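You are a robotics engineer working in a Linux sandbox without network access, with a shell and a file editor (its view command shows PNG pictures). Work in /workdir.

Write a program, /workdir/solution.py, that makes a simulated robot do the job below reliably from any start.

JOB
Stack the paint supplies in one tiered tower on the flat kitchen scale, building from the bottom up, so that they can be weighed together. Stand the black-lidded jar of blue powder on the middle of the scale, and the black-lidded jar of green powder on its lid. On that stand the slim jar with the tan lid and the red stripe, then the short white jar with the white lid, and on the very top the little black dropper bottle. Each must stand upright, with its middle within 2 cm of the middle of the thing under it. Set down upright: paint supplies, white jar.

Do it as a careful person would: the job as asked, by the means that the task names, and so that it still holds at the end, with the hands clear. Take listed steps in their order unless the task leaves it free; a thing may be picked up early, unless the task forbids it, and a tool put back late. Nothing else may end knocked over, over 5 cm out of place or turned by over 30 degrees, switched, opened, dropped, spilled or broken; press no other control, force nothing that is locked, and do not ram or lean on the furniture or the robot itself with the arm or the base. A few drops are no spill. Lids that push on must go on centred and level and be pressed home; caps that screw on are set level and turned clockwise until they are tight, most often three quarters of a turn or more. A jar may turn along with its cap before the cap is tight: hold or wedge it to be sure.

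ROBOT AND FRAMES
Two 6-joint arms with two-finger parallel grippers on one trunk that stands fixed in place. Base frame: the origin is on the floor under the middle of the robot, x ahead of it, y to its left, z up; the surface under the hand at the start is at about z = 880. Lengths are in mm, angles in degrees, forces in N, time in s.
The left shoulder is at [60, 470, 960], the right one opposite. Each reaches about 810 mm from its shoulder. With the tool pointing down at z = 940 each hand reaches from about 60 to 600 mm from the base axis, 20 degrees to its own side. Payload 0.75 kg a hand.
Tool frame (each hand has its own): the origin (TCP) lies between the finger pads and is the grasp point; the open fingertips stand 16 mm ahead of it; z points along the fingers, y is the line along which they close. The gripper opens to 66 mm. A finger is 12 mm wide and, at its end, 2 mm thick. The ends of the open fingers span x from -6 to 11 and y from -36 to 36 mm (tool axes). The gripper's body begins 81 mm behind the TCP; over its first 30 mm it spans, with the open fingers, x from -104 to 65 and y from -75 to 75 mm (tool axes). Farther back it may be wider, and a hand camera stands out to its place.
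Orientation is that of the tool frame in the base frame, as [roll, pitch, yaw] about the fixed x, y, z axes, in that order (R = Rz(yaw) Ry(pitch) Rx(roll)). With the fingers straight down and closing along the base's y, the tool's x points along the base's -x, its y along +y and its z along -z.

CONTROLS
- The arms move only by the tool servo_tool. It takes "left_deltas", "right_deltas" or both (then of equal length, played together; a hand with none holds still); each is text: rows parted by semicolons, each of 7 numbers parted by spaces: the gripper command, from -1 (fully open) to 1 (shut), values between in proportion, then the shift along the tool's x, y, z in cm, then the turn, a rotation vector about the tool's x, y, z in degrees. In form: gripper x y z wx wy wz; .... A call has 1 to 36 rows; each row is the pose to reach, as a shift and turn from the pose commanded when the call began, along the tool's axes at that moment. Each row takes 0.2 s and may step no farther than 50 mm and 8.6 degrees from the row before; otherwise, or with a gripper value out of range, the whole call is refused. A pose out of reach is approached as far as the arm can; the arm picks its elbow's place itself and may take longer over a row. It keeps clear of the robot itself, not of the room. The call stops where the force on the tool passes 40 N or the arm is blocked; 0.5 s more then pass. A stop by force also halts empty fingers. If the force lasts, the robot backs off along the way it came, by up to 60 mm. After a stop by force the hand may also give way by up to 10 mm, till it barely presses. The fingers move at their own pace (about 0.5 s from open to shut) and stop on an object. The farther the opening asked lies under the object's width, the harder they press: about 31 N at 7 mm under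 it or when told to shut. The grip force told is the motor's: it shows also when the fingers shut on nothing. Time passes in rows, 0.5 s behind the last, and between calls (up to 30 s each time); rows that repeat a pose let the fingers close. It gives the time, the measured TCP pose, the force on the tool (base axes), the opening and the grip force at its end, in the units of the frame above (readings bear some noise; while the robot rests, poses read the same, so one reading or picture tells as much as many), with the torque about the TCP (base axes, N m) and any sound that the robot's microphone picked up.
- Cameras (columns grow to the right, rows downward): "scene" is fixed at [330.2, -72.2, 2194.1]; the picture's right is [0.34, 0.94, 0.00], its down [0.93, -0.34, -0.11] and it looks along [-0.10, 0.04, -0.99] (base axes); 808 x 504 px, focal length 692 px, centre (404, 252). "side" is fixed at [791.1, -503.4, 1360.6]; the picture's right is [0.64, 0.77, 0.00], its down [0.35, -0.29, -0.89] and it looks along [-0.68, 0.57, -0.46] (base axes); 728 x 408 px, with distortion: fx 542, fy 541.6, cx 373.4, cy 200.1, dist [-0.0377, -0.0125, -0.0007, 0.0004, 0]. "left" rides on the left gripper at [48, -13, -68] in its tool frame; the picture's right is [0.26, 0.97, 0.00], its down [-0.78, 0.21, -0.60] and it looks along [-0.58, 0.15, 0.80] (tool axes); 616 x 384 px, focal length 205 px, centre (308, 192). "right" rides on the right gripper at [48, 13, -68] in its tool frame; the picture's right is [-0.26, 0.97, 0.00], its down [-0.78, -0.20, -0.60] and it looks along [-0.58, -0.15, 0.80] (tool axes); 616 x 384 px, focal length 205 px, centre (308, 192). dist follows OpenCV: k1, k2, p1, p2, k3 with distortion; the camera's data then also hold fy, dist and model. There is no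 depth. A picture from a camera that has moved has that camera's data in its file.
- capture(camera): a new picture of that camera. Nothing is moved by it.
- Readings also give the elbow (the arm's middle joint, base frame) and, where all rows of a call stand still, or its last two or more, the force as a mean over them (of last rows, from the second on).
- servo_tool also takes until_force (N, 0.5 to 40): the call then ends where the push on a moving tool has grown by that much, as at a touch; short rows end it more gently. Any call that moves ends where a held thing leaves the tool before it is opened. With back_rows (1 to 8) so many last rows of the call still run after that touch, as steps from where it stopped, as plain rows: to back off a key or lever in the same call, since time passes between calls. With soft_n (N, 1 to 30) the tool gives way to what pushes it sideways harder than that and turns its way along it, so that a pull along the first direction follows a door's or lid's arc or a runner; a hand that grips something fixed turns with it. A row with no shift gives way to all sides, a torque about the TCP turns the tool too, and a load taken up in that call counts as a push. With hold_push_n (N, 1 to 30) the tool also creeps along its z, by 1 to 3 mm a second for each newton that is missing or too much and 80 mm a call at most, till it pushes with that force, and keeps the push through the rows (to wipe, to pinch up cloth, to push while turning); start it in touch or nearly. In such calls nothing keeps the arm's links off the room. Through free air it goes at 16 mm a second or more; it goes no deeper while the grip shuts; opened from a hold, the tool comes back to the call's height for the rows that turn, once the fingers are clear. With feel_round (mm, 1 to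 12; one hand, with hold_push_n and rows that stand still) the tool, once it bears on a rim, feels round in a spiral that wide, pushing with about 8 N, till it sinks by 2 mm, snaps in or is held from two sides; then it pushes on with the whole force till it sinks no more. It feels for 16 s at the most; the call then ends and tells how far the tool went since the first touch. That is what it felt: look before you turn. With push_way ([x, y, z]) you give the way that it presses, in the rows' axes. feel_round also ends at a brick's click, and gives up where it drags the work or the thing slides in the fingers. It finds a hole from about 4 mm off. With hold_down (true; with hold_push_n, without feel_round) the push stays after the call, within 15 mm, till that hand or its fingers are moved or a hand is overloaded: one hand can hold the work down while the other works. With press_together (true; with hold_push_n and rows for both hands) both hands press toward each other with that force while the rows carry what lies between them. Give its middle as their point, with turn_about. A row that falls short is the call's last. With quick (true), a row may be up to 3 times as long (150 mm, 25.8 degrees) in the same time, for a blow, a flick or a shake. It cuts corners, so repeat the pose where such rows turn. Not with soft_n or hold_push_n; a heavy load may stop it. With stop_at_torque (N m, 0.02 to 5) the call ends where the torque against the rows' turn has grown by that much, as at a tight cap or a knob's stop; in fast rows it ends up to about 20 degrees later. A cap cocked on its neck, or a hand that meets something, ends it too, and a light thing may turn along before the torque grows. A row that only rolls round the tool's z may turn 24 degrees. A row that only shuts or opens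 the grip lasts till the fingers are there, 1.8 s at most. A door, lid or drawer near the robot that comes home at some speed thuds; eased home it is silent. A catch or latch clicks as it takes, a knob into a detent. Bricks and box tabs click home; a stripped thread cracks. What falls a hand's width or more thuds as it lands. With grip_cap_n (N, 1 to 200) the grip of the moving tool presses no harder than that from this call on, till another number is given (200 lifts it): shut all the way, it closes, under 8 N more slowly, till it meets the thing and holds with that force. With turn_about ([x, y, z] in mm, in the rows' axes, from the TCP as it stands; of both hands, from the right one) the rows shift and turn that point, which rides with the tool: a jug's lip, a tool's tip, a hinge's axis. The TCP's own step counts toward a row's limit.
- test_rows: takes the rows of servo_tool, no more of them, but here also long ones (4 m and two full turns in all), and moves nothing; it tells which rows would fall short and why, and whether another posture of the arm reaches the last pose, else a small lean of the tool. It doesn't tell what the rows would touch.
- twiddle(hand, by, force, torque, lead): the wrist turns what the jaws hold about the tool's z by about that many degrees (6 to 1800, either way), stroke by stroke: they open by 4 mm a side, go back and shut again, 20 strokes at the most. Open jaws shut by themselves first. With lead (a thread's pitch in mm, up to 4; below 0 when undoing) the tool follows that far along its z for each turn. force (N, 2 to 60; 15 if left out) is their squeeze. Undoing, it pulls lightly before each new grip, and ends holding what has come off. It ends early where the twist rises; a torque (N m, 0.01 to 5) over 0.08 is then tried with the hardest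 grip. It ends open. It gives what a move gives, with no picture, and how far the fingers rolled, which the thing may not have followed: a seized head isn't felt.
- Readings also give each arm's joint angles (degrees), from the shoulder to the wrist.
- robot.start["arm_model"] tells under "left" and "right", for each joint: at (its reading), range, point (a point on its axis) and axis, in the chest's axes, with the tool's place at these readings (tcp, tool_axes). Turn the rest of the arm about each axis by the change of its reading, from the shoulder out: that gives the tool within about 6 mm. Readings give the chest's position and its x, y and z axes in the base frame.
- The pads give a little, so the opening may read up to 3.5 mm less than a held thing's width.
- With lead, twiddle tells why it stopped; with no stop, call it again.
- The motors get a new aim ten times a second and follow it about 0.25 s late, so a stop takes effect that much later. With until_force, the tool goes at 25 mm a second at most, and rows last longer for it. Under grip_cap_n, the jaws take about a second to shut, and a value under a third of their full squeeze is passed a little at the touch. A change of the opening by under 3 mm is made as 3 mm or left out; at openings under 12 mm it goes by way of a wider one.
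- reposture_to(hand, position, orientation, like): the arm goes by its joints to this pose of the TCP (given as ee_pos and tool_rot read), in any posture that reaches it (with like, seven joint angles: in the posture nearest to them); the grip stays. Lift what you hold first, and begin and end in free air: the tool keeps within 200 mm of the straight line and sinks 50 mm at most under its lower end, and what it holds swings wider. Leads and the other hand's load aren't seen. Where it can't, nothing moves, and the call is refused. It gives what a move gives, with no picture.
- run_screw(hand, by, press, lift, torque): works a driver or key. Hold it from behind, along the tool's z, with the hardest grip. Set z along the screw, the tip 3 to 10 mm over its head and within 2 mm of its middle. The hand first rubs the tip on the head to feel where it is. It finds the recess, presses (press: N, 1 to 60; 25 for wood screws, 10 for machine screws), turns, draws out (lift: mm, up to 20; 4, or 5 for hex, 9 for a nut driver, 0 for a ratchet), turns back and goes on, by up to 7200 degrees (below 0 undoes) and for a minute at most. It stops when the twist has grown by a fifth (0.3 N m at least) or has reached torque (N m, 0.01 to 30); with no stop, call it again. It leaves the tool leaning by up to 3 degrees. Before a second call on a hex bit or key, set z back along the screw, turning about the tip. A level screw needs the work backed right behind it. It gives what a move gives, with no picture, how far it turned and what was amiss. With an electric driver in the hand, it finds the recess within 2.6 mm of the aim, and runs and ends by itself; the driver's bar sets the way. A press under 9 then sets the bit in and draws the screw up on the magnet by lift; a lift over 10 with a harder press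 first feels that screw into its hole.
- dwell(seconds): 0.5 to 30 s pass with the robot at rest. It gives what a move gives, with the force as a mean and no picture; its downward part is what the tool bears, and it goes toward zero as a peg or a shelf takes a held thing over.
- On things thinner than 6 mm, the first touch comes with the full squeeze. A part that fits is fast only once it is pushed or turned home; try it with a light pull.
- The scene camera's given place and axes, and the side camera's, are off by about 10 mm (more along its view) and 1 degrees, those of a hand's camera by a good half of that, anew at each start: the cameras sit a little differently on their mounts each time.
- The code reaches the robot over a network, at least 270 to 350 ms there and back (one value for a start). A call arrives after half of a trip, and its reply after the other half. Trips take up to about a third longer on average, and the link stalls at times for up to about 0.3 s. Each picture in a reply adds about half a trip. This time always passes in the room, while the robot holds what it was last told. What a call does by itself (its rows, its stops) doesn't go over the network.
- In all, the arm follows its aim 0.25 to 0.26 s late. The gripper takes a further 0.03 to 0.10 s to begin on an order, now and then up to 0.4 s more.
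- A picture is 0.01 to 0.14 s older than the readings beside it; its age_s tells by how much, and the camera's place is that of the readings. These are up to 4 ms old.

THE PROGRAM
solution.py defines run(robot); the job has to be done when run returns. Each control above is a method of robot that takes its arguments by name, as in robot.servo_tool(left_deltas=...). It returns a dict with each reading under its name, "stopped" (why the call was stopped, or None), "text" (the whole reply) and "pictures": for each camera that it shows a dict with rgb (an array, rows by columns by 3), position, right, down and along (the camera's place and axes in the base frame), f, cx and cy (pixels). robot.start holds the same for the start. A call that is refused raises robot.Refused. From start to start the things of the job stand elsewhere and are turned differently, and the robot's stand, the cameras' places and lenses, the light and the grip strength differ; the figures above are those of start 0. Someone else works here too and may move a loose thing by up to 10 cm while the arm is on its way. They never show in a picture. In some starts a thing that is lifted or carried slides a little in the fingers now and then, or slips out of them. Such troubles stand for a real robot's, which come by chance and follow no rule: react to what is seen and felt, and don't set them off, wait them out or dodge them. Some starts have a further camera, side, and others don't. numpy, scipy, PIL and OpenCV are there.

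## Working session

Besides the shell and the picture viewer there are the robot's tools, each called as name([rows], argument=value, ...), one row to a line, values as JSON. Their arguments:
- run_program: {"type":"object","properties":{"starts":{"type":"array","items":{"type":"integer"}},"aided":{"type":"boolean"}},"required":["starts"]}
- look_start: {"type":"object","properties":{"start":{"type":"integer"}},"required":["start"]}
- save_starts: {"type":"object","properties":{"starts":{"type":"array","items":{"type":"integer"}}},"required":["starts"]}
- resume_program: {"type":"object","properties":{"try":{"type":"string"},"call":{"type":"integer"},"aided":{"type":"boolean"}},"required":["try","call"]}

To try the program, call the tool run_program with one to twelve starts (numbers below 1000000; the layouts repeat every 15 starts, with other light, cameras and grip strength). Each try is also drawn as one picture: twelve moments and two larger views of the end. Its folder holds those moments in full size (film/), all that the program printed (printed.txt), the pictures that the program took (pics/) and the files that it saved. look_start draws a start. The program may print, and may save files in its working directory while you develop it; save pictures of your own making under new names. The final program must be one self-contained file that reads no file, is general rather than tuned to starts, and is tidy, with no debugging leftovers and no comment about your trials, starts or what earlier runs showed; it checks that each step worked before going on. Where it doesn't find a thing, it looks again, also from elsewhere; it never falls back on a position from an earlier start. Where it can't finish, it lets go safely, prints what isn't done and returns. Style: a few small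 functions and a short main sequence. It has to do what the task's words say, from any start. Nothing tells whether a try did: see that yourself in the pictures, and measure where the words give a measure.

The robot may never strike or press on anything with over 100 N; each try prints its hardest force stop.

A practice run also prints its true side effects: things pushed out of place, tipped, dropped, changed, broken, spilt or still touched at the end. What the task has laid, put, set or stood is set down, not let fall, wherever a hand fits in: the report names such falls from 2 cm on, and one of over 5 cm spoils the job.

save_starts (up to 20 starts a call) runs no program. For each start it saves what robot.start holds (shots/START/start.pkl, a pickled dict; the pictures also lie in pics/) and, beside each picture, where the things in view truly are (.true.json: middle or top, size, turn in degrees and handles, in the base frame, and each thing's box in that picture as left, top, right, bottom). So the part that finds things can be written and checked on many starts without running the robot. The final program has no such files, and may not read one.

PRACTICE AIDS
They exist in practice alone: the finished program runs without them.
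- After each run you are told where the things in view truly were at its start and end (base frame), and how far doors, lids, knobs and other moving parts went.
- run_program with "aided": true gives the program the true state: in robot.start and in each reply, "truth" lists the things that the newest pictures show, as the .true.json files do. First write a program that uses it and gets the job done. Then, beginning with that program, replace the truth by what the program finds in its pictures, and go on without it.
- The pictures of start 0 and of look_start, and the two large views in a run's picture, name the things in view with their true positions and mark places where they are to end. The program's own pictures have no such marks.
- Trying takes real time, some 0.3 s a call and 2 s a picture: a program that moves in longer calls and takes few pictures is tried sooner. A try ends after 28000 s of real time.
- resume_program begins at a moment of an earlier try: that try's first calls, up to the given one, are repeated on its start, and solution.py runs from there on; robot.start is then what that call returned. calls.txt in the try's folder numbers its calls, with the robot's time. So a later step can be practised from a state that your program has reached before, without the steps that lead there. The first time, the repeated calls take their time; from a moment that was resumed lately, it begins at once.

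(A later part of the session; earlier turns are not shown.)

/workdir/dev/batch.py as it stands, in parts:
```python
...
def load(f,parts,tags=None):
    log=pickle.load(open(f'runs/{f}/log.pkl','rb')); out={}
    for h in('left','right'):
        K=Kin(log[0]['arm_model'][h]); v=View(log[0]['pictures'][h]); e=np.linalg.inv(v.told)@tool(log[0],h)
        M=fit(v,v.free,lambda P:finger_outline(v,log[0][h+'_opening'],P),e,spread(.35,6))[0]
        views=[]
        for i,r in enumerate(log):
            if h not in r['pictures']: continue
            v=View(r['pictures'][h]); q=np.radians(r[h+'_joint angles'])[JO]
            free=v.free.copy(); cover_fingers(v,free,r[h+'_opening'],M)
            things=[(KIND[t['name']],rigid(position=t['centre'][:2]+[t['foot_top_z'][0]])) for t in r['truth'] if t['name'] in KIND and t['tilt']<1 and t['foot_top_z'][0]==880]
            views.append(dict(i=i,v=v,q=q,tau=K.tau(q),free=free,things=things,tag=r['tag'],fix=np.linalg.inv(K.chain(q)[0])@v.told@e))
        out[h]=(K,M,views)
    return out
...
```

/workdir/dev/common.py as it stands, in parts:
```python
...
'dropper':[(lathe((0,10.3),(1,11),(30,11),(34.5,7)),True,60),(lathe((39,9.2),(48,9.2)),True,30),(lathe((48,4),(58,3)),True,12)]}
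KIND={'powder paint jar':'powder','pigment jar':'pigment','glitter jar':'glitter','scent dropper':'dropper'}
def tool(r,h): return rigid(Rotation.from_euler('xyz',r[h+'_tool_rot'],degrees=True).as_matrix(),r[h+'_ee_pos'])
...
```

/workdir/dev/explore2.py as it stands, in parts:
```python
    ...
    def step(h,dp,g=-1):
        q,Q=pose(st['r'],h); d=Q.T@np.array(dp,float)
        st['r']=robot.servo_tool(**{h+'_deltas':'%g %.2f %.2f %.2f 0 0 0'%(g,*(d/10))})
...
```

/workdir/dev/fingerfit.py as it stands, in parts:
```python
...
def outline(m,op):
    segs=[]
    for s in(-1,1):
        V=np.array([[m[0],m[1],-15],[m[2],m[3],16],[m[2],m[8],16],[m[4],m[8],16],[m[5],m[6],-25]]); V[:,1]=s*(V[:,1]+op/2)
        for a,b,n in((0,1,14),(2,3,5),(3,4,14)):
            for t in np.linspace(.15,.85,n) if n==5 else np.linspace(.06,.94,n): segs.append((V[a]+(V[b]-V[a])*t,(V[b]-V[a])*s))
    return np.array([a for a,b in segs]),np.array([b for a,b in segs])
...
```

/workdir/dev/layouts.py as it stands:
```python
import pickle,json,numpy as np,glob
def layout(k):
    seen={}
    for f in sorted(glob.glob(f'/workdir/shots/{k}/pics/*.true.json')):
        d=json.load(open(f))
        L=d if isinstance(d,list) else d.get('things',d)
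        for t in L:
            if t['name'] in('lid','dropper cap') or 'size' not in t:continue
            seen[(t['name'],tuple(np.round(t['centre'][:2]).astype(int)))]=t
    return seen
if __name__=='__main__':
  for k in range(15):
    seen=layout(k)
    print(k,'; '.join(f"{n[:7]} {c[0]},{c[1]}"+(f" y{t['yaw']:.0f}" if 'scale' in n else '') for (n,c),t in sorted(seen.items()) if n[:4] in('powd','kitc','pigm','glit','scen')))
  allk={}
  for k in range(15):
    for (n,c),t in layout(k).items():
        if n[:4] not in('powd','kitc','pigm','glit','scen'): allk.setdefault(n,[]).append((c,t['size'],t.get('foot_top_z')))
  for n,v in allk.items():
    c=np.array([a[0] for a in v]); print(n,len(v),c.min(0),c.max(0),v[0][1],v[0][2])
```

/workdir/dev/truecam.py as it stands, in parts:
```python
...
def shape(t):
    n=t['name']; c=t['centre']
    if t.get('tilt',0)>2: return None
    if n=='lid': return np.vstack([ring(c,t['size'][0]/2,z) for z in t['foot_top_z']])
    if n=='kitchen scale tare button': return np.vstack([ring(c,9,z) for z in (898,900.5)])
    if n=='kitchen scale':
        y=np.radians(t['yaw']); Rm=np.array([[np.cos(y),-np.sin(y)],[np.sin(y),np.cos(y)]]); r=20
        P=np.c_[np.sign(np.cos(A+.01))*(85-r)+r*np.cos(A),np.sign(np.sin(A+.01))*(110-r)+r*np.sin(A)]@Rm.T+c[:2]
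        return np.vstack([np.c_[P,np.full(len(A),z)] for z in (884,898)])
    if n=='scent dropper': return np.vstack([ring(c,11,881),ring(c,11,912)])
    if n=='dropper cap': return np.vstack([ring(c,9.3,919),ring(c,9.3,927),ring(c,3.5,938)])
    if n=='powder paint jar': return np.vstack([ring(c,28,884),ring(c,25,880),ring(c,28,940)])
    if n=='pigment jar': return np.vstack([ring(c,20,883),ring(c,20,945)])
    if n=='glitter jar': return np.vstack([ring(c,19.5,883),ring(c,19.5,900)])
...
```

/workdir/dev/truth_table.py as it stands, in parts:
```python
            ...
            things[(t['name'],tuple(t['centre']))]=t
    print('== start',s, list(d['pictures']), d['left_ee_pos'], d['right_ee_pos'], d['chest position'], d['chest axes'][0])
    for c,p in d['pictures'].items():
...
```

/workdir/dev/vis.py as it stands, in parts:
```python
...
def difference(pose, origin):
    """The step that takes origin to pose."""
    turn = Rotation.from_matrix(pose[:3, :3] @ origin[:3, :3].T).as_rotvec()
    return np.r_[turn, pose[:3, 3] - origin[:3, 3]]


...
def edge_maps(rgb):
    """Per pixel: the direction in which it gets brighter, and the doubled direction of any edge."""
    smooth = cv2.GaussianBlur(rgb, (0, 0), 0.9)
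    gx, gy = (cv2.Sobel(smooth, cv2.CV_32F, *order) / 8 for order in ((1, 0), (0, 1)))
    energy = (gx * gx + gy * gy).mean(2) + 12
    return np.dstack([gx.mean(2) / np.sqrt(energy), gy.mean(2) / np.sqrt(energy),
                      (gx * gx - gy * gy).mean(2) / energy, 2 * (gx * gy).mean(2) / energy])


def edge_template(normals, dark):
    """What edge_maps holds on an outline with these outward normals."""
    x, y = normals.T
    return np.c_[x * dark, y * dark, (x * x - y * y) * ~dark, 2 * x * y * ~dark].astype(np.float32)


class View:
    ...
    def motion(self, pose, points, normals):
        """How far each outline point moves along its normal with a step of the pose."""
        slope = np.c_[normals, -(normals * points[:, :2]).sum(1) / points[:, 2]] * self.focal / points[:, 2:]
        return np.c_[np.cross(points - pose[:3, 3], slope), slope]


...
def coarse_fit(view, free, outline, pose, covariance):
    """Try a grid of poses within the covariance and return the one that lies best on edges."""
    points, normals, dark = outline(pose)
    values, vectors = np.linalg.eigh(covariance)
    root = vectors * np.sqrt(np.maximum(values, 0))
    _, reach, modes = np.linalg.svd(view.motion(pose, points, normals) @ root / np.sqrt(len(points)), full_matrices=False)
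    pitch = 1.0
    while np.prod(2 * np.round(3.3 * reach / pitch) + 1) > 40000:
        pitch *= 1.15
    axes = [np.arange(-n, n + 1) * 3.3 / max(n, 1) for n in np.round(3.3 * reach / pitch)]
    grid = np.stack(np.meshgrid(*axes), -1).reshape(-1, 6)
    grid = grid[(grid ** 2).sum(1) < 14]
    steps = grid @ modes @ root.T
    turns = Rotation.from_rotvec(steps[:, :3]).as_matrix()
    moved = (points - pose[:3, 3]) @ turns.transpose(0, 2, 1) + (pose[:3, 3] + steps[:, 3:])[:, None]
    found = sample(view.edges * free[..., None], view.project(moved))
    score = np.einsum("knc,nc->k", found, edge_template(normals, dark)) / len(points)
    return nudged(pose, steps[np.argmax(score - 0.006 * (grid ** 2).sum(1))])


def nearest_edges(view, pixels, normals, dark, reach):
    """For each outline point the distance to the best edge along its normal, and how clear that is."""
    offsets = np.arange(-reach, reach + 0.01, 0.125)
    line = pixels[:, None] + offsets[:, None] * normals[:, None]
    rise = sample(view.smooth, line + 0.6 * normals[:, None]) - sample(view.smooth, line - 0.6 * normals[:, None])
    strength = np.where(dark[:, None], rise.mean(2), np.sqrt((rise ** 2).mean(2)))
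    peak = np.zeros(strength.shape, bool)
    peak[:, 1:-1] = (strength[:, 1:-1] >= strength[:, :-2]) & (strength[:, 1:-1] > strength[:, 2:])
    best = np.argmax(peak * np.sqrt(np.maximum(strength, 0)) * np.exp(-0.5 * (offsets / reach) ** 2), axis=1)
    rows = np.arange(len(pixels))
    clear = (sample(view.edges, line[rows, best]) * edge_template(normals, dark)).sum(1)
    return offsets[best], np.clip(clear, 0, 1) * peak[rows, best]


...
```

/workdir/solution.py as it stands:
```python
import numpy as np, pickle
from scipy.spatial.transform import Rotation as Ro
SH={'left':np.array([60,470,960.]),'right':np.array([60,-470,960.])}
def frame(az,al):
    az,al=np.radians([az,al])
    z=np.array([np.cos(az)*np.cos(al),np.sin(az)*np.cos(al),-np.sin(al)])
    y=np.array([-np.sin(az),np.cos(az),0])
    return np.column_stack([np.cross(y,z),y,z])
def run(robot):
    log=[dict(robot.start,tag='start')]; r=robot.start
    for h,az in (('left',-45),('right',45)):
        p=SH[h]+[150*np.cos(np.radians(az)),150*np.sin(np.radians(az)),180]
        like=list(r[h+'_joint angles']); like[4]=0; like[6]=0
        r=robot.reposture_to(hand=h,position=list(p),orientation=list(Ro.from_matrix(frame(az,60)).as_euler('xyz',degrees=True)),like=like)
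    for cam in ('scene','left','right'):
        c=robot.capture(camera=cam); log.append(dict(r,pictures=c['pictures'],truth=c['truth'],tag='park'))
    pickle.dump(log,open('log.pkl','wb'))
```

View /workdir/dev/m1.png

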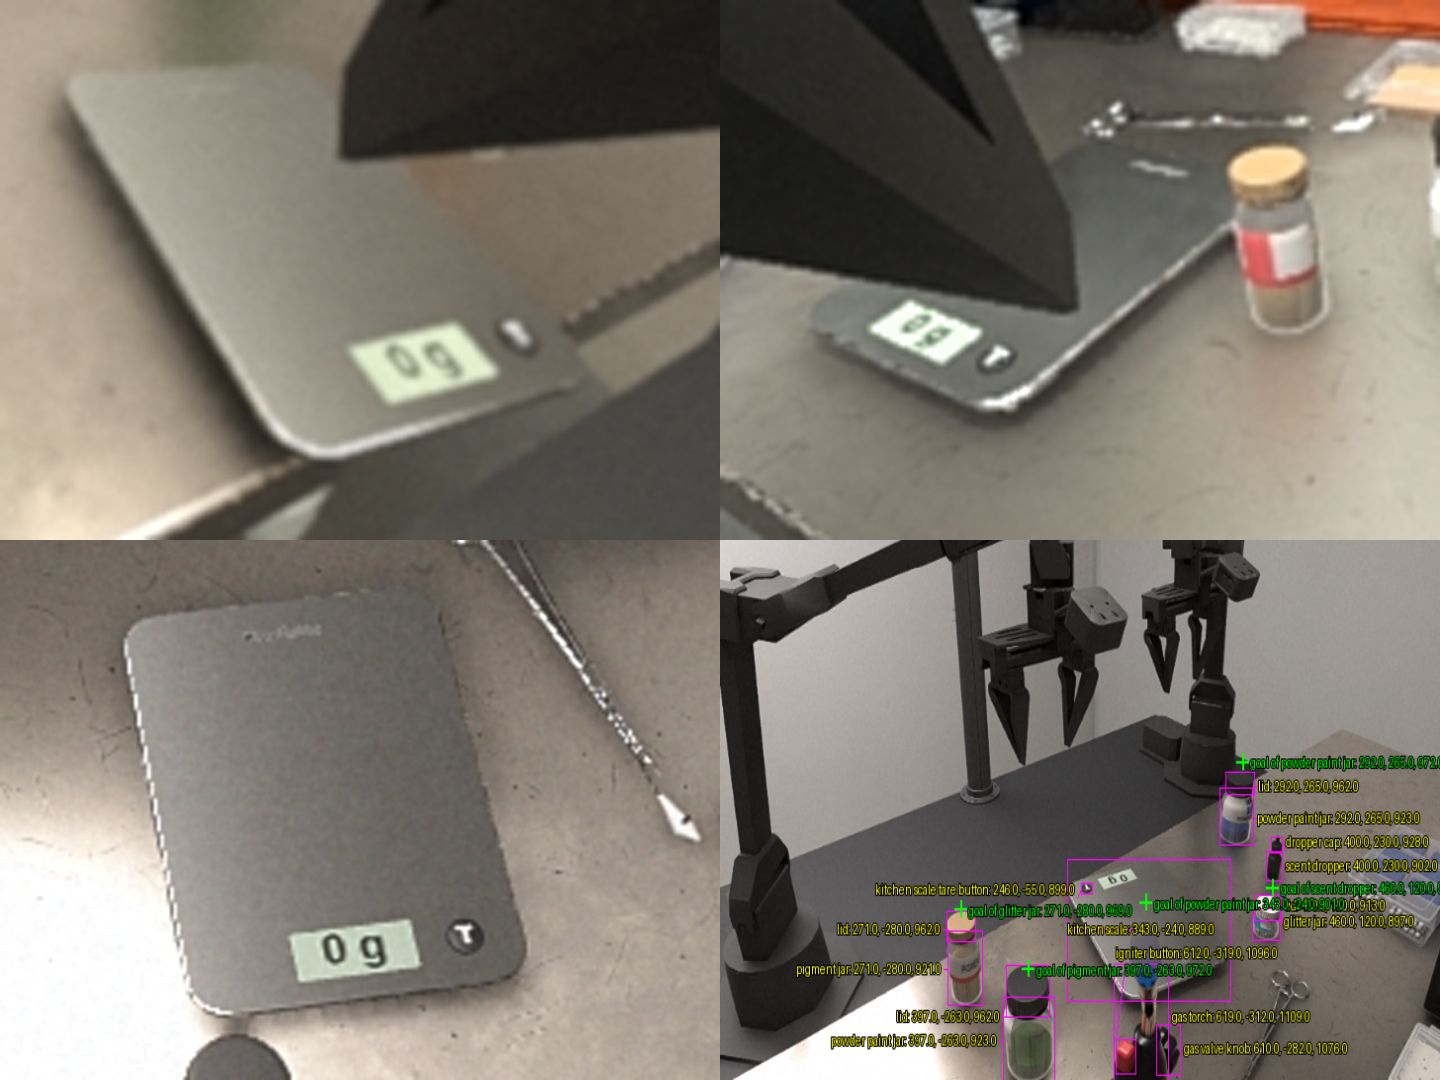

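```bash
cd /workdir
cat > dev/main.py <<'E'
"""Stack the paint supplies into one tower on the kitchen scale.

Things are found by their outlines. Each sighting also refines how far the arms and the cameras
are off, so that the hands can be steered to true places. Units are mm; poses are 4x4 matrices.
"""
from collections import namedtuple
from itertools import product

import cv2
import numpy as np
from numpy.linalg import inv, norm
from scipy.spatial.transform import Rotation

TABLE = 880.0
UP = np.array([0, 0, 1.0])


class Setback(Exception):
    """A step did not work out."""


# ---------------------------------------------------------------- poses

def rigid(rotation=np.eye(3), position=(0, 0, 0)):
    pose = np.eye(4)
    pose[:3, :3], pose[:3, 3] = rotation, position
    return pose


def upright(position, azimuth=0):
    return rigid(Rotation.from_rotvec(UP * azimuth).as_matrix(), position)


def shifted(pose, shift):
    return rigid(pose[:3, :3], pose[:3, 3] + shift)


def nudged(pose, step):
    """The pose turned about its own origin by step[:3] (radians) and shifted by step[3:]."""
    return rigid(Rotation.from_rotvec(step[:3]).as_matrix() @ pose[:3, :3], pose[:3, 3] + step[3:])


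def difference(pose, origin):
    """The step that takes origin to pose."""
    turn = Rotation.from_matrix(pose[:3, :3] @ origin[:3, :3].T).as_rotvec()
    return np.r_[turn, pose[:3, 3] - origin[:3, 3]]


def carry(pose, points):
    return np.asarray(points, float) @ pose[:3, :3].T + pose[:3, 3]


def spread(degrees, millimetres):
    """Standard deviations of a step."""
    return np.r_[np.radians(degrees) * np.ones(3), millimetres * np.ones(3)]


def linearise(function, values):
    """A pose that depends on some values, and the step it takes per unit of each."""
    pose = function(values)
    return pose, np.column_stack([difference(function(values + d), pose) for d in np.eye(len(values)) * 1e-5]) / 1e-5


# ---------------------------------------------------------------- the things

CIRCLE = np.array([(np.cos(a), np.sin(a)) for a in (np.arange(48) + 0.5) * np.pi / 24])
Part = namedtuple("Part", "points dark samples")
Shape = namedtuple("Shape", "parts height radius grips half", defaults=((), (0, 0)))


def lathe(profile, dark=False, samples=60, half=(0, 0)):
    """A convex part from (height, radius) pairs; half stretches it into a rounded box."""
    rings = [np.c_[CIRCLE * r + np.sign(CIRCLE) * half, np.full(len(CIRCLE), z)] for z, r in profile]
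    return Part(np.vstack(rings), dark, samples)


# Parts are listed from the top down, grips as (height, width) from the best down.
POWDER = Shape([lathe([(71.5, 23.5), (88.5, 23.5), (89, 22.8)], dark=True),
                lathe([(0, 24.5), (3, 27.3), (50, 28), (57, 27.8), (68, 22)])], 89, 28, [(44, 56), (79, 47)])
PIGMENT = Shape([lathe([(73, 18), (85.5, 18), (86, 17.4)]),
                 lathe([(0, 18), (2.5, 20), (62, 20), (70, 16.5)])], 86, 20, [(46, 40), (78, 36)])
GLITTER = Shape([lathe([(24.5, 17.5), (36.5, 17.5), (37, 17)]),
                 lathe([(0, 18), (2, 19.5), (10, 19.3), (22, 16)], samples=50)], 37, 19.5, [(26, 35), (31, 35)])
DROPPER = Shape([lathe([(48, 4), (58, 3)], True, 12), lathe([(39, 9.2), (48, 9.2)], True, 30),
                 lathe([(34, 6.5), (39, 6.5)], True, 8),
                 lathe([(0, 10.3), (1, 11), (30, 11), (34.5, 7)], True)], 58, 11, [(26, 22), (31, 22), (43, 19)])
SCALE = Shape([lathe([(15, 20), (18, 20)], samples=160, half=(65, 90))], 18, 20, half=(65, 90))


class Thing:
    def __init__(self, name, shape):
        self.name, self.shape = name, shape
        self.guess = self.slot = self.under = None


def distance(shape, points):
    """How far points, given in the thing's own axes, lie outside it."""
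    sideways = norm(np.maximum(abs(points[..., :2]) - shape.half, 0), axis=-1) - shape.radius
    return np.maximum(sideways, abs(points[..., 2] - shape.height / 2) - shape.height / 2)


# ---------------------------------------------------------------- outlines in pictures

def sample(image, pixels):
    flat = pixels.reshape(-1, pixels.shape[-2], 2).astype(np.float32)
    return cv2.remap(image, flat, None, cv2.INTER_LINEAR).reshape(pixels.shape[:-1] + image.shape[2:])


def edge_maps(rgb):
    """Per pixel: the direction in which it gets brighter, and the doubled direction of any edge."""
    smooth = cv2.GaussianBlur(rgb, (0, 0), 0.9)
    gx, gy = (cv2.Sobel(smooth, cv2.CV_32F, *order) / 8 for order in ((1, 0), (0, 1)))
    energy = (gx * gx + gy * gy).mean(2) + 12
    return np.dstack([gx.mean(2) / np.sqrt(energy), gy.mean(2) / np.sqrt(energy),
                      (gx * gx - gy * gy).mean(2) / energy, 2 * (gx * gy).mean(2) / energy])


def edge_template(normals, dark):
    """What edge_maps holds on an outline with these outward normals."""
    x, y = normals.T
    return np.c_[x * dark, y * dark, (x * x - y * y) * ~dark, 2 * x * y * ~dark].astype(np.float32)


class View:
    """A picture, with a mask of the pixels that the fingers and their load leave free."""

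    def __init__(self, picture):
        self.rgb = np.asarray(picture["rgb"], np.float32)
        self.focal, self.centre = picture["f"], np.array([picture["cx"], picture["cy"]]) - 0.5
        axes = np.column_stack([picture[key] for key in ("right", "down", "along")])
        self.told = rigid(Rotation.from_matrix(axes).as_matrix(), picture["position"])
        self.smooth, self.edges = cv2.GaussianBlur(self.rgb, (0, 0), 0.7), edge_maps(self.rgb)
        self.free = np.pad(np.ones(np.subtract(self.rgb.shape[:2], 6), np.float32), 3)

    def project(self, points):
        return points[..., :2] / np.maximum(points[..., 2:], 5) * self.focal + self.centre

    def motion(self, pose, points, normals):
        """How far each outline point moves along its normal with a step of the pose."""
        slope = np.c_[normals, -(normals * points[:, :2]).sum(1) / points[:, 2]] * self.focal / points[:, 2:]
        return np.c_[np.cross(points - pose[:3, 3], slope), slope]


def cover(mask, pixels):
    hull = cv2.convexHull(np.clip(pixels, -3000, 3000).round().astype(np.int32))
    cv2.fillConvexPoly(mask, hull, 0)
    cv2.polylines(mask, [hull], True, 0, 4)


def cover_thing(view, mask, shape, pose):
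    for part in shape.parts:
        cover(mask, view.project(carry(pose, part.points)))


def silhouette(view, shape, pose):
    """Points (camera axes), their normals in the picture and their darkness along a thing's outline."""
    found, hulls = [], [carry(pose, part.points) for part in shape.parts]
    hulls = [h[cv2.convexHull(view.project(h).astype(np.float32), returnPoints=False)[:, 0]] for h in hulls]
    for index, (hull, part) in enumerate(zip(hulls, shape.parts)):
        loop = np.vstack([hull, hull[:1]])
        sides = np.diff(view.project(loop), axis=0)
        lengths = norm(sides, axis=1) + 1e-9
        places = np.interp((np.arange(part.samples) + 0.5) / part.samples * lengths.sum(),
                           np.r_[0, lengths.cumsum()], np.arange(len(loop)))
        side = places.astype(int)
        points = loop[side] + (places - side)[:, None] * (loop[side + 1] - loop[side])
        normals = sides[side, ::-1] * [1, -1] / lengths[side, None]
        keep = np.ones(part.samples, bool)
        for other, rim in enumerate(hulls):
            if other < index or (other > index and shape.parts[other].dark):
                rim = view.project(rim).astype(np.float32)
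                keep &= np.array([cv2.pointPolygonTest(rim, tuple(p), True) < -0.7 for p in view.project(points)])
        found.append((points[keep], normals[keep], np.full(keep.sum(), part.dark)))
    return [np.concatenate(column) for column in zip(*found)]


def coarse_fit(view, free, outline, pose, covariance):
    """Try a grid of poses within the covariance and return the one that lies best on edges."""
    points, normals, dark = outline(pose)
    variances, directions = np.linalg.eigh(covariance)
    root = directions * np.sqrt(np.maximum(variances, 0))
    _, reach, modes = np.linalg.svd(view.motion(pose, points, normals) @ root, full_matrices=False)
    counts = 3.3 * reach / np.sqrt(len(points))
    while np.prod(2 * np.round(counts) + 1) > 30000:
        counts /= 1.15
    grid = np.stack(np.meshgrid(*[np.arange(-n, n + 1) * 3.3 / max(n, 1) for n in np.round(counts)]), -1)
    grid = grid[(grid ** 2).sum(-1) < 14]
    steps = grid @ modes @ root.T
    turns = Rotation.from_rotvec(steps[:, :3]).as_matrix().transpose(0, 2, 1)
    moved = (points - pose[:3, 3]) @ turns + (pose[:3, 3] + steps[:, 3:])[:, None]
    found = sample(view.edges * free[..., None], view.project(moved))
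    score = np.einsum("knc,nc->k", found, edge_template(normals, dark)) / len(points)
    return nudged(pose, steps[np.argmax(score - 0.006 * (grid ** 2).sum(1))])


def nearest_edges(view, pixels, normals, dark, reach):
    """For each outline point the distance to the best edge along its normal, and how clear that is."""
    offsets = np.arange(-reach, reach + 0.01, 0.125)
    line = pixels[:, None] + offsets[:, None] * normals[:, None]
    rise = sample(view.smooth, line + 0.6 * normals[:, None]) - sample(view.smooth, line - 0.6 * normals[:, None])
    strength = np.where(dark[:, None], rise.mean(2), np.sqrt((rise ** 2).mean(2)))
    peak = np.zeros(strength.shape, bool)
    peak[:, 1:-1] = (strength[:, 1:-1] >= strength[:, :-2]) & (strength[:, 1:-1] > strength[:, 2:])
    best = np.argmax(peak * np.sqrt(np.maximum(strength, 0)) * np.exp(-0.5 * (offsets / reach) ** 2), axis=1)
    rows = np.arange(len(pixels))
    clear = (sample(view.edges, line[rows, best]) * edge_template(normals, dark)).sum(1)
    return offsets[best], np.clip(clear, 0, 1) * peak[rows, best]


def fit(view, free, outline, expected, covariance):
    """Fit an outline to the picture: its pose, the information on it, and the share of it on edges."""
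    pose = coarse_fit(view, free, outline, expected, covariance)
    for reach in (4, 3, 3, 2, 2, 2):
        points, normals, dark = outline(pose)
        pixels = view.project(points)
        visible = sample(free, pixels) > 0.99
        miss, clear = nearest_edges(view, pixels, normals, dark, reach)
        weight = visible * clear / (1 + (miss / (0.35 * reach)) ** 2)
        motion = view.motion(pose, points, normals)
        information = 1.5 * motion.T @ (motion * weight[:, None])
        pull = 1.5 * covariance @ motion.T @ (weight * miss) - difference(pose, expected)
        pose = nudged(pose, np.linalg.solve(np.eye(6) + covariance @ information, pull))
    return pose, information, weight.sum() / max(visible.sum(), 0.4 * len(pixels))


FINGER = np.array([(13.8, 15.4, -15), (7.4, 2.2, 16), (7.4, 0.2, 16), (-2.5, 0.2, 16), (-17, 4.2, -25)])


def finger_corners(opening, pose):
    return [carry(pose, (FINGER + [0, opening / 2, 0]) * [1, side, 1]) for side in (-1, 1)]


def finger_outline(view, opening, pose):
    points, normals = [], []
    for side, corners in zip((-1, 1), finger_corners(opening, pose)):
        for a, b, count in ((0, 1, 16), (2, 3, 6), (3, 4, 16)):
            points.append(np.linspace(corners[a], corners[b], count + 2)[1:-1])
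            along = side * (view.project(corners[b]) - view.project(corners[a]))
            normals.append(np.tile([-along[1], along[0]] / norm(along), (count, 1)))
    return np.vstack(points), np.vstack(normals), np.ones(76, bool)


def cover_fingers(view, opening, pose):
    for corners in finger_corners(opening, pose):
        a, b, c, d, e = view.project(corners)
        cover(view.free, np.array([b + (a - b) * 8, b, c, d, d + (e - d) * 8]))


# ---------------------------------------------------------------- what is known

class Estimate:
    """Robust least squares over all sightings, for the things' places and the robot's errors."""

    def __init__(self):
        self.sigma, self.values, self.covariance, self.sightings = np.zeros(0), np.zeros(0), None, []

    def unknowns(self, sigma):
        """Add unknowns with these standard deviations and return their slot."""
        self.sigma, self.values = np.r_[self.sigma, sigma], np.r_[self.values, np.zeros(len(sigma))]
        self.solve()
        return np.arange(len(self.sigma) - len(sigma), len(self.sigma))

    def add(self, slot, slope, information, miss):
        """Take in a sighting and tell how badly it disagrees with the others."""
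        information = information @ inv(np.eye(6) + np.diag(spread(0.6, 0.6) ** 2) @ information)
        self.sightings.append((slot, slope, information, miss + slope @ self.values[slot]))
        return self.solve()

    def solve(self):
        misfit = 0
        for tolerance in (200, 20, 6, 6):
            normal, pull = np.diag(1 / self.sigma ** 2), np.zeros(len(self.sigma))
            for slot, slope, information, seen in self.sightings:
                miss = seen - slope @ self.values[slot]
                misfit = miss @ information @ miss
                weighted = slope.T @ information / (1 + misfit / tolerance)
                normal[np.ix_(slot, slot)] += weighted @ slope
                pull[slot] += weighted @ seen
            self.covariance = inv(normal)
            self.values = self.covariance @ pull
        return misfit


class World:
    def __init__(self):
        self.estimate = Estimate()
        self.scale = Thing("kitchen scale", SCALE)
        self.supplies = [Thing("blue powder jar", POWDER), Thing("green powder jar", POWDER),
                         Thing("slim jar", PIGMENT), Thing("white jar", GLITTER), Thing("dropper bottle", DROPPER)]
        self.things = self.supplies + [self.scale]

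    def known(self):
        return [thing for thing in self.things if thing.guess is not None]

    def put(self, thing, pose, doubt, under=None):
        thing.guess, thing.under = pose, under
        thing.slot = self.estimate.unknowns(spread([0.2, 0.2, 3], np.array([doubt, doubt, 0.3])))

    def forget(self, thing):
        thing.guess = thing.under = None

    def pose(self, thing):
        return nudged(thing.guess, self.estimate.values[thing.slot])

    def top(self, thing):
        return self.pose(thing)[:3, 3] + UP * thing.shape.height

    def unhidden(self, view, thing):
        """The view's free pixels without those on things in front of this one."""
        free, camera = view.free.copy(), view.place(self.estimate.values[view.slot])
        away = norm(self.top(thing) - camera[:3, 3]) + 1000 * (thing is self.scale)
        for other in self.known():
            if other not in (thing, self.scale) and norm(self.top(other) - camera[:3, 3]) < away:
                cover_thing(view, free, other.shape, inv(camera) @ self.pose(other))
        return free

    def sight(self, view, thing):
        """True if the view shows the thing where it is expected, False if not, None if it cannot tell."""
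        slot = np.r_[view.slot, thing.slot]
        expected, slope = linearise(lambda v: inv(view.place(v[:-6])) @ nudged(thing.guess, v[-6:]),
                                    self.estimate.values[slot])
        if carry(expected, thing.shape.parts[-1].points)[:, 2].min() < 25 or norm(expected[:3, 3]) > view.range:
            return None
        free = self.unhidden(view, thing)
        if sample(free, view.project(silhouette(view, thing.shape, expected)[0])).mean() < 0.45:
            return None
        covariance = 2 * slope @ self.estimate.covariance[np.ix_(slot, slot)] @ slope.T + np.diag(spread(0.5, 1.5) ** 2)
        pose, information, support = fit(view, free, lambda p: silhouette(view, thing.shape, p), expected, covariance)
        return support > 0.4 and self.estimate.add(slot, slope, information, difference(pose, expected)) < 25

    def look(self, camera):
        view = camera.capture()
        return {thing: self.sight(view, thing) for thing in self.known()}


# ---------------------------------------------------------------- the robot

class Overhead:
    def __init__(self, robot, estimate):
        self.robot, self.slot = robot, estimate.unknowns(spread(0.8, 12))

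    def capture(self):
        view = View(self.robot.capture(camera="scene")["pictures"]["scene"])
        view.slot, view.range, view.place = self.slot, np.inf, lambda errors: nudged(view.told, errors)
        return view


class Hand:
    """One arm with its gripper and its camera."""
    JOINTS = [0, 1, 3, 4, 5, 6]

    def __init__(self, robot, side, estimate):
        self.robot, self.side, self.estimate = robot, side, estimate
        model, chest = robot.start["arm_model"][side], np.array(robot.start["chest position"])
        self.zero, self.axes = np.radians(model["at"])[self.JOINTS], np.array(model["axis"])[self.JOINTS]
        self.pivots = np.array(model["point"])[self.JOINTS] + chest
        self.shoulder = self.pivots[1]
        # Unknowns: the tool's offset, each joint's offset, and the sag of three joints under their load.
        self.slot = estimate.unknowns(np.r_[spread(0.5, 2), np.radians([0.7, 1, 1.2, 2.5, 2, 2.5, 0.7, 0.7, 0.7])])
        self.squeeze, self.load, self.held = -1, None, None
        self.note(robot.start)
        view = View(robot.start["pictures"][side])
        self.told_mount = inv(view.told) @ self.read
        self.mount = fit(view, view.free, lambda p: finger_outline(view, self.opening, p), self.told_mount,
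                         np.diag(spread(0.35, 6) ** 2))[0]

    def note(self, reply):
        turn = Rotation.from_euler("xyz", reply[f"{self.side}_tool_rot"], degrees=True)
        self.read = rigid(turn.as_matrix(), reply[f"{self.side}_ee_pos"])
        self.angles, self.opening = reply[f"{self.side}_joint angles"], reply[f"{self.side}_opening"]
        return reply["stopped"]

    def chain(self, joints):
        """How each link has moved from the arm model's posture."""
        links = [np.eye(4)]
        for pivot, turn in zip(self.pivots, Rotation.from_rotvec(self.axes * (joints - self.zero)[:, None]).as_matrix()):
            links.append(links[-1] @ rigid(turn, pivot - turn @ pivot))
        return links[1:]

    def tool(self):
        """The tool's true pose as a function of the arm's errors."""
        joints = np.radians(self.angles)[self.JOINTS]
        links, levers = self.chain(joints), np.zeros((6, 3))
        for column, k in enumerate((1, 2, 4)):
            lever = self.read[:3, 3] - 100 * self.read[:3, 2] - carry(links[k], self.pivots[k])
            levers[k, column] = np.cross(UP, lever) @ links[k][:3, :3] @ self.axes[k] / 300
        rest = inv(links[-1]) @ self.read
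        return lambda e: self.chain(joints + e[6:12] + levers @ e[12:])[-1] @ rest @ nudged(np.eye(4), e[:6])

    def pose(self):
        return self.tool()(self.estimate.values[self.slot])

    def capture(self):
        view = View(self.robot.capture(camera=self.side)["pictures"][self.side])
        self.read = view.told @ self.told_mount
        tool = self.tool()
        view.slot, view.range, view.place = self.slot, 650, lambda errors: tool(errors) @ inv(self.mount)
        cover_fingers(view, self.opening, self.mount)
        if self.load:
            self.check_hold(view)
            cover_thing(view, view.free, self.load.shape, self.mount @ self.held)
        return view

    def check_hold(self, view):
        """Make sure that the load is still between the fingers, and follow it if it slides."""
        shape = self.load.shape
        if self.opening > shape.radius:
            expected, slope = linearise(lambda v: self.mount @ nudged(np.eye(4), v) @ self.held, np.zeros(6))
            covariance = slope @ np.diag(spread([0.5, 4, 0.5], np.array([4, 0.7, 4])) ** 2) @ slope.T
            pose, _, support = fit(view, view.free, lambda p: silhouette(view, shape, p), expected, covariance)
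            if support > 0.3:
                self.held = inv(self.mount) @ pose
            return
        name, self.load = self.load.name, None
        raise Setback(f"the {name} is not in the hand")

    def swing(self, target):
        """Go by the joints through free air, with the wrist as little rolled as can be."""
        orientation = Rotation.from_matrix(target[:3, :3]).as_euler("xyz", degrees=True)
        like = np.multiply(self.angles, [1, 1, 1, 1, 0, 1, 0])
        if self.note(self.robot.reposture_to(hand=self.side, position=target[:3, 3].tolist(),
                                             orientation=orientation.tolist(), like=like.tolist())):
            raise Setback(f"the {self.side} arm was stopped on its way")

    def servo(self, rows, **options):
        text = ";".join(" ".join(f"{value:.3f}" for value in (self.squeeze, *row)) for row in rows)
        return self.note(self.robot.servo_tool(**{f"{self.side}_deltas": text}, **options))

    def glide(self, target, pace=15, **options):
        """Go in a straight line; tells why it stopped, if it did."""
        turn, shift = difference(target, self.pose()).reshape(2, 3) @ self.read[:3, :3]
        count = min(int(max(norm(shift) / pace, np.degrees(norm(turn)) / 3)) + 1, 36)
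        return self.servo(np.outer(np.arange(1, count + 1) / count, np.r_[shift / 10, np.degrees(turn)]), **options)

    def reach(self, target, tolerance, pace=15):
        """Glide again until the joints' friction is made up for."""
        for _ in range(5):
            miss = difference(target, self.pose())
            if norm(miss[3:]) < tolerance and np.degrees(norm(miss[:3])) < 1.5 * tolerance:
                return
            if self.glide(target, pace):
                raise Setback(f"the {self.side} hand met something")
        if norm(difference(target, self.pose())[3:]) > tolerance + 4:
            raise Setback(f"the {self.side} hand did not get to its place")

    def grip(self, squeeze):
        self.squeeze = squeeze
        self.servo(np.zeros((3, 6)))

    def bearing(self, point):
        return np.arctan2(point[1] - self.shoulder[1], point[0] - self.shoulder[0])

    def rest(self, turn=0):
        """A pose over the arm's own base, from which its camera overlooks the table."""
        base = upright(self.shoulder, np.radians(turn - 48 * np.sign(self.shoulder[1])))
        return base @ grasp(140, 54) @ np.eye(4) + rigid(np.zeros((3, 3)), 160 * base[:3, 0]) - rigid(np.zeros((3, 3)))


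# ---------------------------------------------------------------- planning

def block(x, y, z):
    """Points that fill a box."""
    return np.array(list(product(*(np.linspace(a, b, int(abs(b - a) / 14) + 2) for a, b in (x, y, z)))))


def gripper(side):
    """Points on the open gripper, its camera and the wrist, in the tool's axes."""
    finger = np.vstack([block((-3, 8), (33, 36), (4, 16)), block((-13, 13), (34, 46), (-16, -6)),
                        block((-22, 22), (38, 60), (-70, -30))])
    half = np.vstack([finger, block((-25, 25), (0, 75), (-111, -81)), block((-30, 30), (0, 35), (-230, -125)),
                      block((-104, -35), (0, 25), (-115, -70))])
    camera = block((30, 66), (-10, 36), (-108, -68)) * [1, -1 if side == "left" else 1, 1]
    return np.vstack([half, half * [1, -1, 1], camera])


GRIPPER = {side: gripper(side) for side in ("left", "right")}
Plan = namedtuple("Plan", "hand thing width held azimuth")


def grasp(height, tilt):
    """The tool at this height on an upright axis, pointing ahead and tilt degrees down."""
    return rigid(Rotation.from_euler("y", 90 + tilt, degrees=True).as_matrix(), UP * height)


def holding(held, foot, azimuth, back=0, up=0):
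    """The tool's pose that stands a thing, held like this, on a spot or back from it and above it."""
    return upright(foot, azimuth) @ rigid(position=(-back, 0, up)) @ inv(held)


def beside(hand, held, foot, origin):
    """Where a held thing leaves the view of the spot free, on the side that it comes from."""
    azimuth = hand.bearing(foot)
    turn = np.copysign(125 / norm(foot - hand.shoulder), hand.bearing(origin) - azimuth)
    swivel = upright(hand.shoulder, turn) @ rigid(position=-hand.shoulder)
    return swivel @ holding(held, foot, azimuth, 80, 35 + max(0, TABLE + 90 - foot[2]))


def posture(hand, pose):
    """How far the arm is stretched at this pose, and its wrist and elbow."""
    wrist = pose[:3, 3] - 200 * pose[:3, 2]
    stretch = norm(wrist - hand.shoulder)
    along = (wrist - hand.shoulder) / stretch
    across = UP - along * along[2]
    return stretch, wrist, (wrist + hand.shoulder) / 2 + across / norm(across) * np.sqrt(max(303 ** 2 - stretch ** 2 / 4, 0))


def crowding(world, hand, poses, spared):
    """A cost for coming near the table or any thing but the spared one; infinite for touching it."""
    poses = [nudged(a, t * difference(b, a)) for a, b in zip(poses, poses[1:]) for t in (0, 0.3, 0.6)] + poses[-1:]
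    points = np.vstack([carry(pose, GRIPPER[hand.side]) for pose in poses])
    forearm = np.vstack([np.linspace(*posture(hand, pose)[1:], 12) for pose in poses])
    gaps = [points[:, 2].min() - TABLE]
    for thing in world.known():
        if thing is not spared:
            inward = inv(world.pose(thing))
            gaps.append(min(distance(thing.shape, carry(inward, points)).min(),
                            distance(thing.shape, carry(inward, forearm)).min() - 35))
    return sum(np.inf if gap < 3 else (12 / gap) ** 2 for gap in gaps)


def strain(hand, poses):
    """A cost for an arm that is nearly stretched out, folded up or straight at the wrist."""
    cost = 0
    for pose in poses:
        stretch, wrist, elbow = posture(hand, pose)
        if not 130 < stretch < 597 or (wrist - hand.shoulder)[:2] @ (pose[:3, 3] - hand.shoulder)[:2] < 6000:
            return np.inf
        bend = np.degrees(np.arccos(np.clip((wrist - elbow) @ pose[:3, 2] / 303, -1, 1)))
        cost = max(cost, (max(stretch - 560, 0) / 20) ** 2 + max(10 - bend, 0) / 10)
    return cost


def choose(world, hands, thing, spot):
    """The hand and the grasp that get the thing from its place to the spot with most room to spare."""
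    foot, options = world.pose(thing)[:3, 3], []
    for hand, (rank, (height, width)), tilt, turn in product(hands, enumerate(thing.shape.grips), range(15, 65, 5),
                                                             range(-60, 61, 10)):
        plan = Plan(hand, thing, width, inv(grasp(height, tilt)), hand.bearing(foot) + np.radians(turn))
        taking = [holding(plan.held, foot, plan.azimuth, 0.4 * up, up) for up in (130, 50, 0)]
        giving = [holding(plan.held, spot, hand.bearing(spot), back, up) for back, up in ((0, 25), (0, 0), (80, 25))]
        cost = 1.5 * rank + (turn / 25) ** 2 + ((tilt - 48) / 20) ** 2 + strain(hand, taking[1:] + giving)
        route = [hand.rest(), *taking, taking[0], beside(hand, plan.held, spot, foot), *giving]
        options.append((cost, plan, route))
    best, least = None, np.inf
    for cost, plan, route in sorted(options, key=lambda option: option[0]):
        if cost < least and strain(plan.hand, route) < np.inf:
            cost += crowding(world, plan.hand, route, thing)
            if cost < least:
                best, least = plan, cost
    if best is None:
        raise Setback(f"no hand can get the {thing.name} to its place")
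    return best


# ---------------------------------------------------------------- finding things

def find(world, view, thing):
    raise NotImplementedError


def survey(world, overhead, hands):
    """Make sure of where every thing stands."""
    view = overhead.capture()
    for thing in world.known():
        if world.sight(view, thing) is False and not thing.under:
            world.forget(thing)
    for thing in world.things:
        if thing.guess is None:
            find(world, view, thing)
    for hand in hands:
        world.look(hand)


# ---------------------------------------------------------------- the steps

def pick(world, plan):
    """Close in on the thing, looking at it on the way, take it and lift it. Returns where it stood."""
    hand, thing = plan.hand, plan.thing

    def over(up):
        return holding(plan.held, world.pose(thing)[:3, 3], plan.azimuth, 0.4 * up, up)

    hand.swing(over(130))
    for up, tolerance in ((75, 5), (40, 2.5), (18, 1.5), (0, 1.5)):
        if world.look(hand)[thing] is False:
            world.forget(thing)
            raise Setback(f"the {thing.name} is not where it was")
        hand.reach(over(up), tolerance, pace=5 + up / 7)
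    foot, high = world.pose(thing)[:3, 3], over(130)
    hand.grip(1)
    hand.load, hand.held = thing, inv(hand.pose()) @ upright(foot, plan.azimuth)
    hand.held[1, 3] = 0
    world.forget(thing)
    for pose in (shifted(hand.pose(), 30 * UP), high):
        hand.glide(pose, pace=10)
        hand.capture()
    return foot


def set_down(hand, spot):
    """Lower the load onto the spot until it stands, let go and draw back. Returns its pose."""
    def over(up):
        return holding(hand.held, spot, hand.bearing(spot), up=up)

    for up, tolerance in ((25, 4), (9, 1.5)):
        hand.reach(over(up), tolerance, pace=5 + up / 3)
        hand.capture()
    for _ in range(5):
        touched = hand.glide(over(-5), pace=3, until_force=4)
        hand.capture()
        if touched and (hand.pose() @ hand.held)[2, 3] < spot[2] + 2.5:
            break
    place = (hand.pose() @ hand.held)[:3, 3]
    hand.grip(-1)
    hand.load = None
    hand.glide(holding(hand.held, place, hand.bearing(spot), 80, 25), pace=8)
    return upright((*place[:2], spot[2]))


def stack(world, hands, thing, under):
    plan = choose(world, hands, thing, world.top(under))
    hand = plan.hand
    origin = pick(world, plan)
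    hand.swing(beside(hand, hand.held, world.top(under), origin))
    world.look(hand)
    world.put(thing, set_down(hand, world.top(under)), 2, under)
    if world.look(hand)[thing] is False:
        raise Setback(f"the {thing.name} does not stand where it was set")
    hand.swing(hand.rest())


def run(robot):
    world = World()
    overhead = Overhead(robot, world.estimate)
    hands = [Hand(robot, side, world.estimate) for side in ("left", "right")]
    for hand in hands:
        hand.swing(hand.rest())
    for thing, under in zip(world.supplies, [world.scale] + world.supplies):
        for _ in range(4):
            survey(world, overhead, hands)
            try:
                stack(world, hands, thing, under)
                break
            except Setback as setback:
                print(setback)
                for hand in hands:
                    if norm(hand.pose()[:3, 3] - hand.rest()[:3, 3]) > 40:
                        hand.grip(-1)
                        hand.load = None
                        hand.glide(shifted(hand.pose(), -100 * hand.pose()[:3, 2] + 50 * UP))
                        hand.swing(hand.rest())
E
python - <<'E'
import re
s=open('/workdir/dev/main.py').read()
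s=s.replace("""        base = upright(self.shoulder, np.radians(turn - 48 * np.sign(self.shoulder[1])))
        return base @ grasp(140, 54) @ np.eye(4) + rigid(np.zeros((3, 3)), 160 * base[:3, 0]) - rigid(np.zeros((3, 3)))
""","""        azimuth = np.radians(turn - 48 * np.sign(self.shoulder[1]))
        return upright(self.shoulder, azimuth) @ rigid(position=(175, 0, 0)) @ grasp(150, 54)
""")
s=s.replace("if cost < least and strain(plan.hand, route) < np.inf:","if cost < least and strain(plan.hand, route[1:]) < np.inf:")
open('/workdir/dev/main.py','w').write(s)
E
cat > dev/tail.py <<'E'


# ================================================================ development wrapper
import pickle as _pickle, sys as _sys, traceback as _tb
_LOG = []; _TRUTH = {}; _TXT = []
_NAMES = {"kitchen scale": "kitchen scale", "blue powder jar": "powder paint jar", "green powder jar": "powder paint jar",
          "slim jar": "pigment jar", "white jar": "glitter jar", "dropper bottle": "scent dropper"}
np.set_printoptions(precision=1, suppress=True, linewidth=200)


def _say(*a):
    _TXT.append(f"[{len(_LOG)}] " + " ".join(str(x) for x in a))


class _Rec:
    def __init__(s, robot):
        s.robot, s.start, s.Refused = robot, robot.start, robot.Refused
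        _LOG.append(("start", {}, dict(robot.start)))

    def __getattr__(s, name):
        def call(**kw):
            try:
                r = getattr(s.robot, name)(**kw)
            except s.Refused as e:
                _LOG.append((name, kw, str(e))); _say("REFUSED", name, e); raise
            r = dict(r)
            if r.get("pictures"):
                r["pictures"] = {k: dict(v, rgb=np.asarray(v["rgb"], np.uint8)) for k, v in r["pictures"].items()}
            _LOG.append((name, kw, r))
            if r.get("truth") and r.get("pictures"):
                _TRUTH["now"] = r["truth"]
            if r.get("stopped"):
                _say("stopped", r["stopped"][:70])
            return r
        return call


def _true(thing, near):
    c = [t for t in _TRUTH.get("now", []) if t["name"] == _NAMES[thing.name]]
    if not c:
        return None
    if near is None:
        t = max(c, key=lambda t: t["centre"][1] * (1 if "blue" in thing.name else -1) - 100 * (t["foot_top_z"][0] - 880))
    else:
        t = min(c, key=lambda t: norm(np.r_[t["centre"][:2], t["foot_top_z"][0]] - near))
    return t


def _err(thing, p):
    t = _true(thing, p)
    return "" if t is None else f"err {p - np.r_[t['centre'][:2], t['foot_top_z'][0]]} tilt {t['tilt']}"


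if AIDED:
    def find(world, view, thing):
        t = _true(thing, None)
        if t:
            world.put(thing, upright(np.r_[t["centre"][:2], TABLE], np.radians(t["yaw"])), 10)
            world.sight(view, thing)

_fit, _sight, _add, _hold, _choose, _glide, _grip, _run = fit, World.sight, Estimate.add, Hand.check_hold, choose, Hand.glide, Hand.grip, run
_LAST = {}


def fit(view, *a):
    r = _fit(view, *a); _LAST.update(support=r[2], pose=r[0], expected=a[2]); return r


def _add2(self, *a):
    r = _add(self, *a); _LAST["misfit"] = r; return r


def _sight2(self, view, thing):
    _LAST.clear(); r = _sight(self, view, thing)
    if r is not None:
        _say(f"  sight {_LOG[-1][1].get('camera')} {thing.name[:7]} {bool(r)} s={_LAST['support']:.2f} chi={_LAST.get('misfit', -1):.1f} d={norm(_LAST['pose'][:3, 3]):.0f}",
             "miss", difference(_LAST['pose'], _LAST['expected'])[3:], _err(thing, self.pose(thing)[:3, 3]))
    return r


def _hold2(self, view):
    _LAST.clear(); thing = self.load
    try:
        _hold(self, view)
    finally:
        p = self.pose() @ self.held
        _say(f"  hold {thing.name[:7]} open={self.opening} s={_LAST.get('support', -1):.2f} foot", p[:3, 3], "in", self.held[:3, 3], "lean", np.degrees(p[:2, 2]), _err(thing, p[:3, 3]))


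def choose(world, hands, thing, spot):
    p = _choose(world, hands, thing, spot); g = inv(p.held)
    _say("PLAN", thing.name, p.hand.side, "height %.0f tilt %.0f turn %.0f" % (g[2, 3], -np.degrees(np.arcsin(g[2, 2])), np.degrees(p.azimuth - p.hand.bearing(world.pose(thing)[:3, 3]))), "spot", spot)
    return p


def _glide2(self, target, *a, **k):
    before = difference(target, self.pose()); r = _glide(self, target, *a, **k); m = difference(target, self.pose())
    R = upright((0, 0, 0), np.arctan2(-target[0, 1], target[1, 1]))[:3, :3]
    _say("  glide", before[3:] @ R, "left", m[3:] @ R, np.degrees(m[:3]) @ R, "q", np.array(self.angles)[4:], "F", _LOG[-1][2][self.side + "_wrist_force"])
    return r


def _grip2(self, squeeze):
    _grip(self, squeeze); _say("  grip", squeeze, self.opening)


World.sight, Estimate.add, Hand.check_hold, Hand.glide, Hand.grip = _sight2, _add2, _hold2, _glide2, _grip2
_print = print


def print(*a):
    _say("PRINT", *a); _print(*a)


def run(robot, save=True):
    rec = _Rec(robot)
    try:
        _run(rec)
        rec.capture(camera="scene")
    except Exception:
        _say(_tb.format_exc()); _print(_tb.format_exc()[-600:])
    if save:
        _pickle.dump(_LOG, open("log.pkl", "wb")); open("trace.txt", "w").write("\n".join(_TXT))
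E
cat > dev/build.sh <<'E'
#!/bin/bash
cd /workdir
case $1 in
 final) cp dev/main.py solution.py;;
 aided) (cat dev/main.py; echo; echo "AIDED = True"; cat dev/tail.py) > solution.py;;
 *) (cat dev/main.py; echo; echo "AIDED = False"; cat dev/tail.py) > solution.py;;
esac
python -c "import ast;ast.parse(open('solution.py').read())"
E
chmod +x dev/build.sh; dev/build.sh aided
cat > dev/plantest.py <<'E'
import sys,pickle,time; sys.path.insert(0,'/workdir/dev')
from main import *
from layouts import layout
class R: pass
r=R(); r.start=pickle.load(open('/workdir/shots/0/start.pkl','rb'))
for k in range(15):
    w=World(); hands=[Hand(r,s,w.estimate) for s in('left','right')]
    L=layout(k); g=lambda n:[t for (m,c),t in L.items() if m==n]
    pw=sorted(g('powder paint jar'),key=lambda t:-t['centre'][1])
    for th,t in zip(w.things,pw+g('pigment jar')+g('glitter jar')+g('scent dropper')+g('kitchen scale')):
        w.put(th,upright(t['centre'][:2]+[880],np.radians(t['yaw'])),1)
    out=[];t0=time.time()
    for th,un in zip(w.supplies,[w.scale]+w.supplies):
        try:
            p=choose(w,hands,th,w.top(un)); G=inv(p.held)
            out.append('%s h%.0f a%.0f t%.0f'%(p.hand.side[0],G[2,3],-np.degrees(np.arcsin(G[2,2])),np.degrees(p.azimuth-p.hand.bearing(w.pose(th)[:3,3]))))
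        except Setback as e: out.append('NONE')
        w.put(th,upright(w.top(un)),1,un)
    print(k,' | '.join(out),'%.1fs'%(time.time()-t0))
E
python dev/plantest.py
```

```text
0 l h44 a50 t0 | r h44 a55 t10 | r h46 a50 t0 | l h26 a40 t10 | l h26 a35 t0 3.2s
1 l h44 a45 t0 | l h44 a45 t-30 | l h46 a50 t0 | l h26 a40 t-10 | l h26 a35 t0 4.2s
2 l h44 a45 t10 | l h44 a55 t10 | r h46 a40 t10 | l h26 a45 t-10 | l h26 a40 t-10 3.2s
3 l h44 a50 t0 | l h44 a60 t0 | l h46 a50 t0 | l h26 a45 t-10 | l h26 a40 t-10 3.3s
4 l h44 a50 t0 | r h44 a50 t0 | r h46 a50 t0 | l h26 a35 t0 | l h43 a25 t0 4.0s
5 l h44 a50 t0 | r h79 a60 t0 | r h46 a50 t0 | l h26 a45 t0 | l h26 a35 t-10 3.3s
6 l h44 a50 t0 | r h44 a55 t10 | r h46 a50 t0 | l h26 a35 t-10 | l h26 a35 t0 2.8s
7 l h44 a50 t0 | r h79 a55 t0 | r h46 a45 t10 | l h26 a35 t-10 | l h43 a25 t0 3.4s
8 l h44 a50 t0 | r h44 a50 t0 | r h46 a50 t0 | l h26 a35 t-10 | l h26 a35 t-10 2.7s
9 l h44 a50 t0 | r h44 a55 t0 | r h46 a50 t0 | l h26 a35 t0 | l h43 a25 t0 4.2s
10 l h44 a50 t0 | r h79 a45 t20 | r h46 a50 t0 | l h26 a45 t-10 | l h26 a40 t-10 4.7s
11 l h44 a50 t0 | r h44 a55 t-10 | r h46 a40 t10 | l h26 a45 t-10 | l h26 a40 t-10 2.7s
12 l h44 a50 t0 | r h79 a50 t20 | r h46 a40 t10 | l h26 a40 t-10 | l h26 a35 t-10 3.2s
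13 l h44 a50 t0 | r h79 a50 t-10 | r h46 a50 t0 | l h26 a35 t-10 | l h26 a35 t0 3.5s
14 l h44 a50 t0 | r h44 a50 t0 | r h46 a50 t0 | l h26 a35 t0 | l h43 a20 t0 4.5s
```

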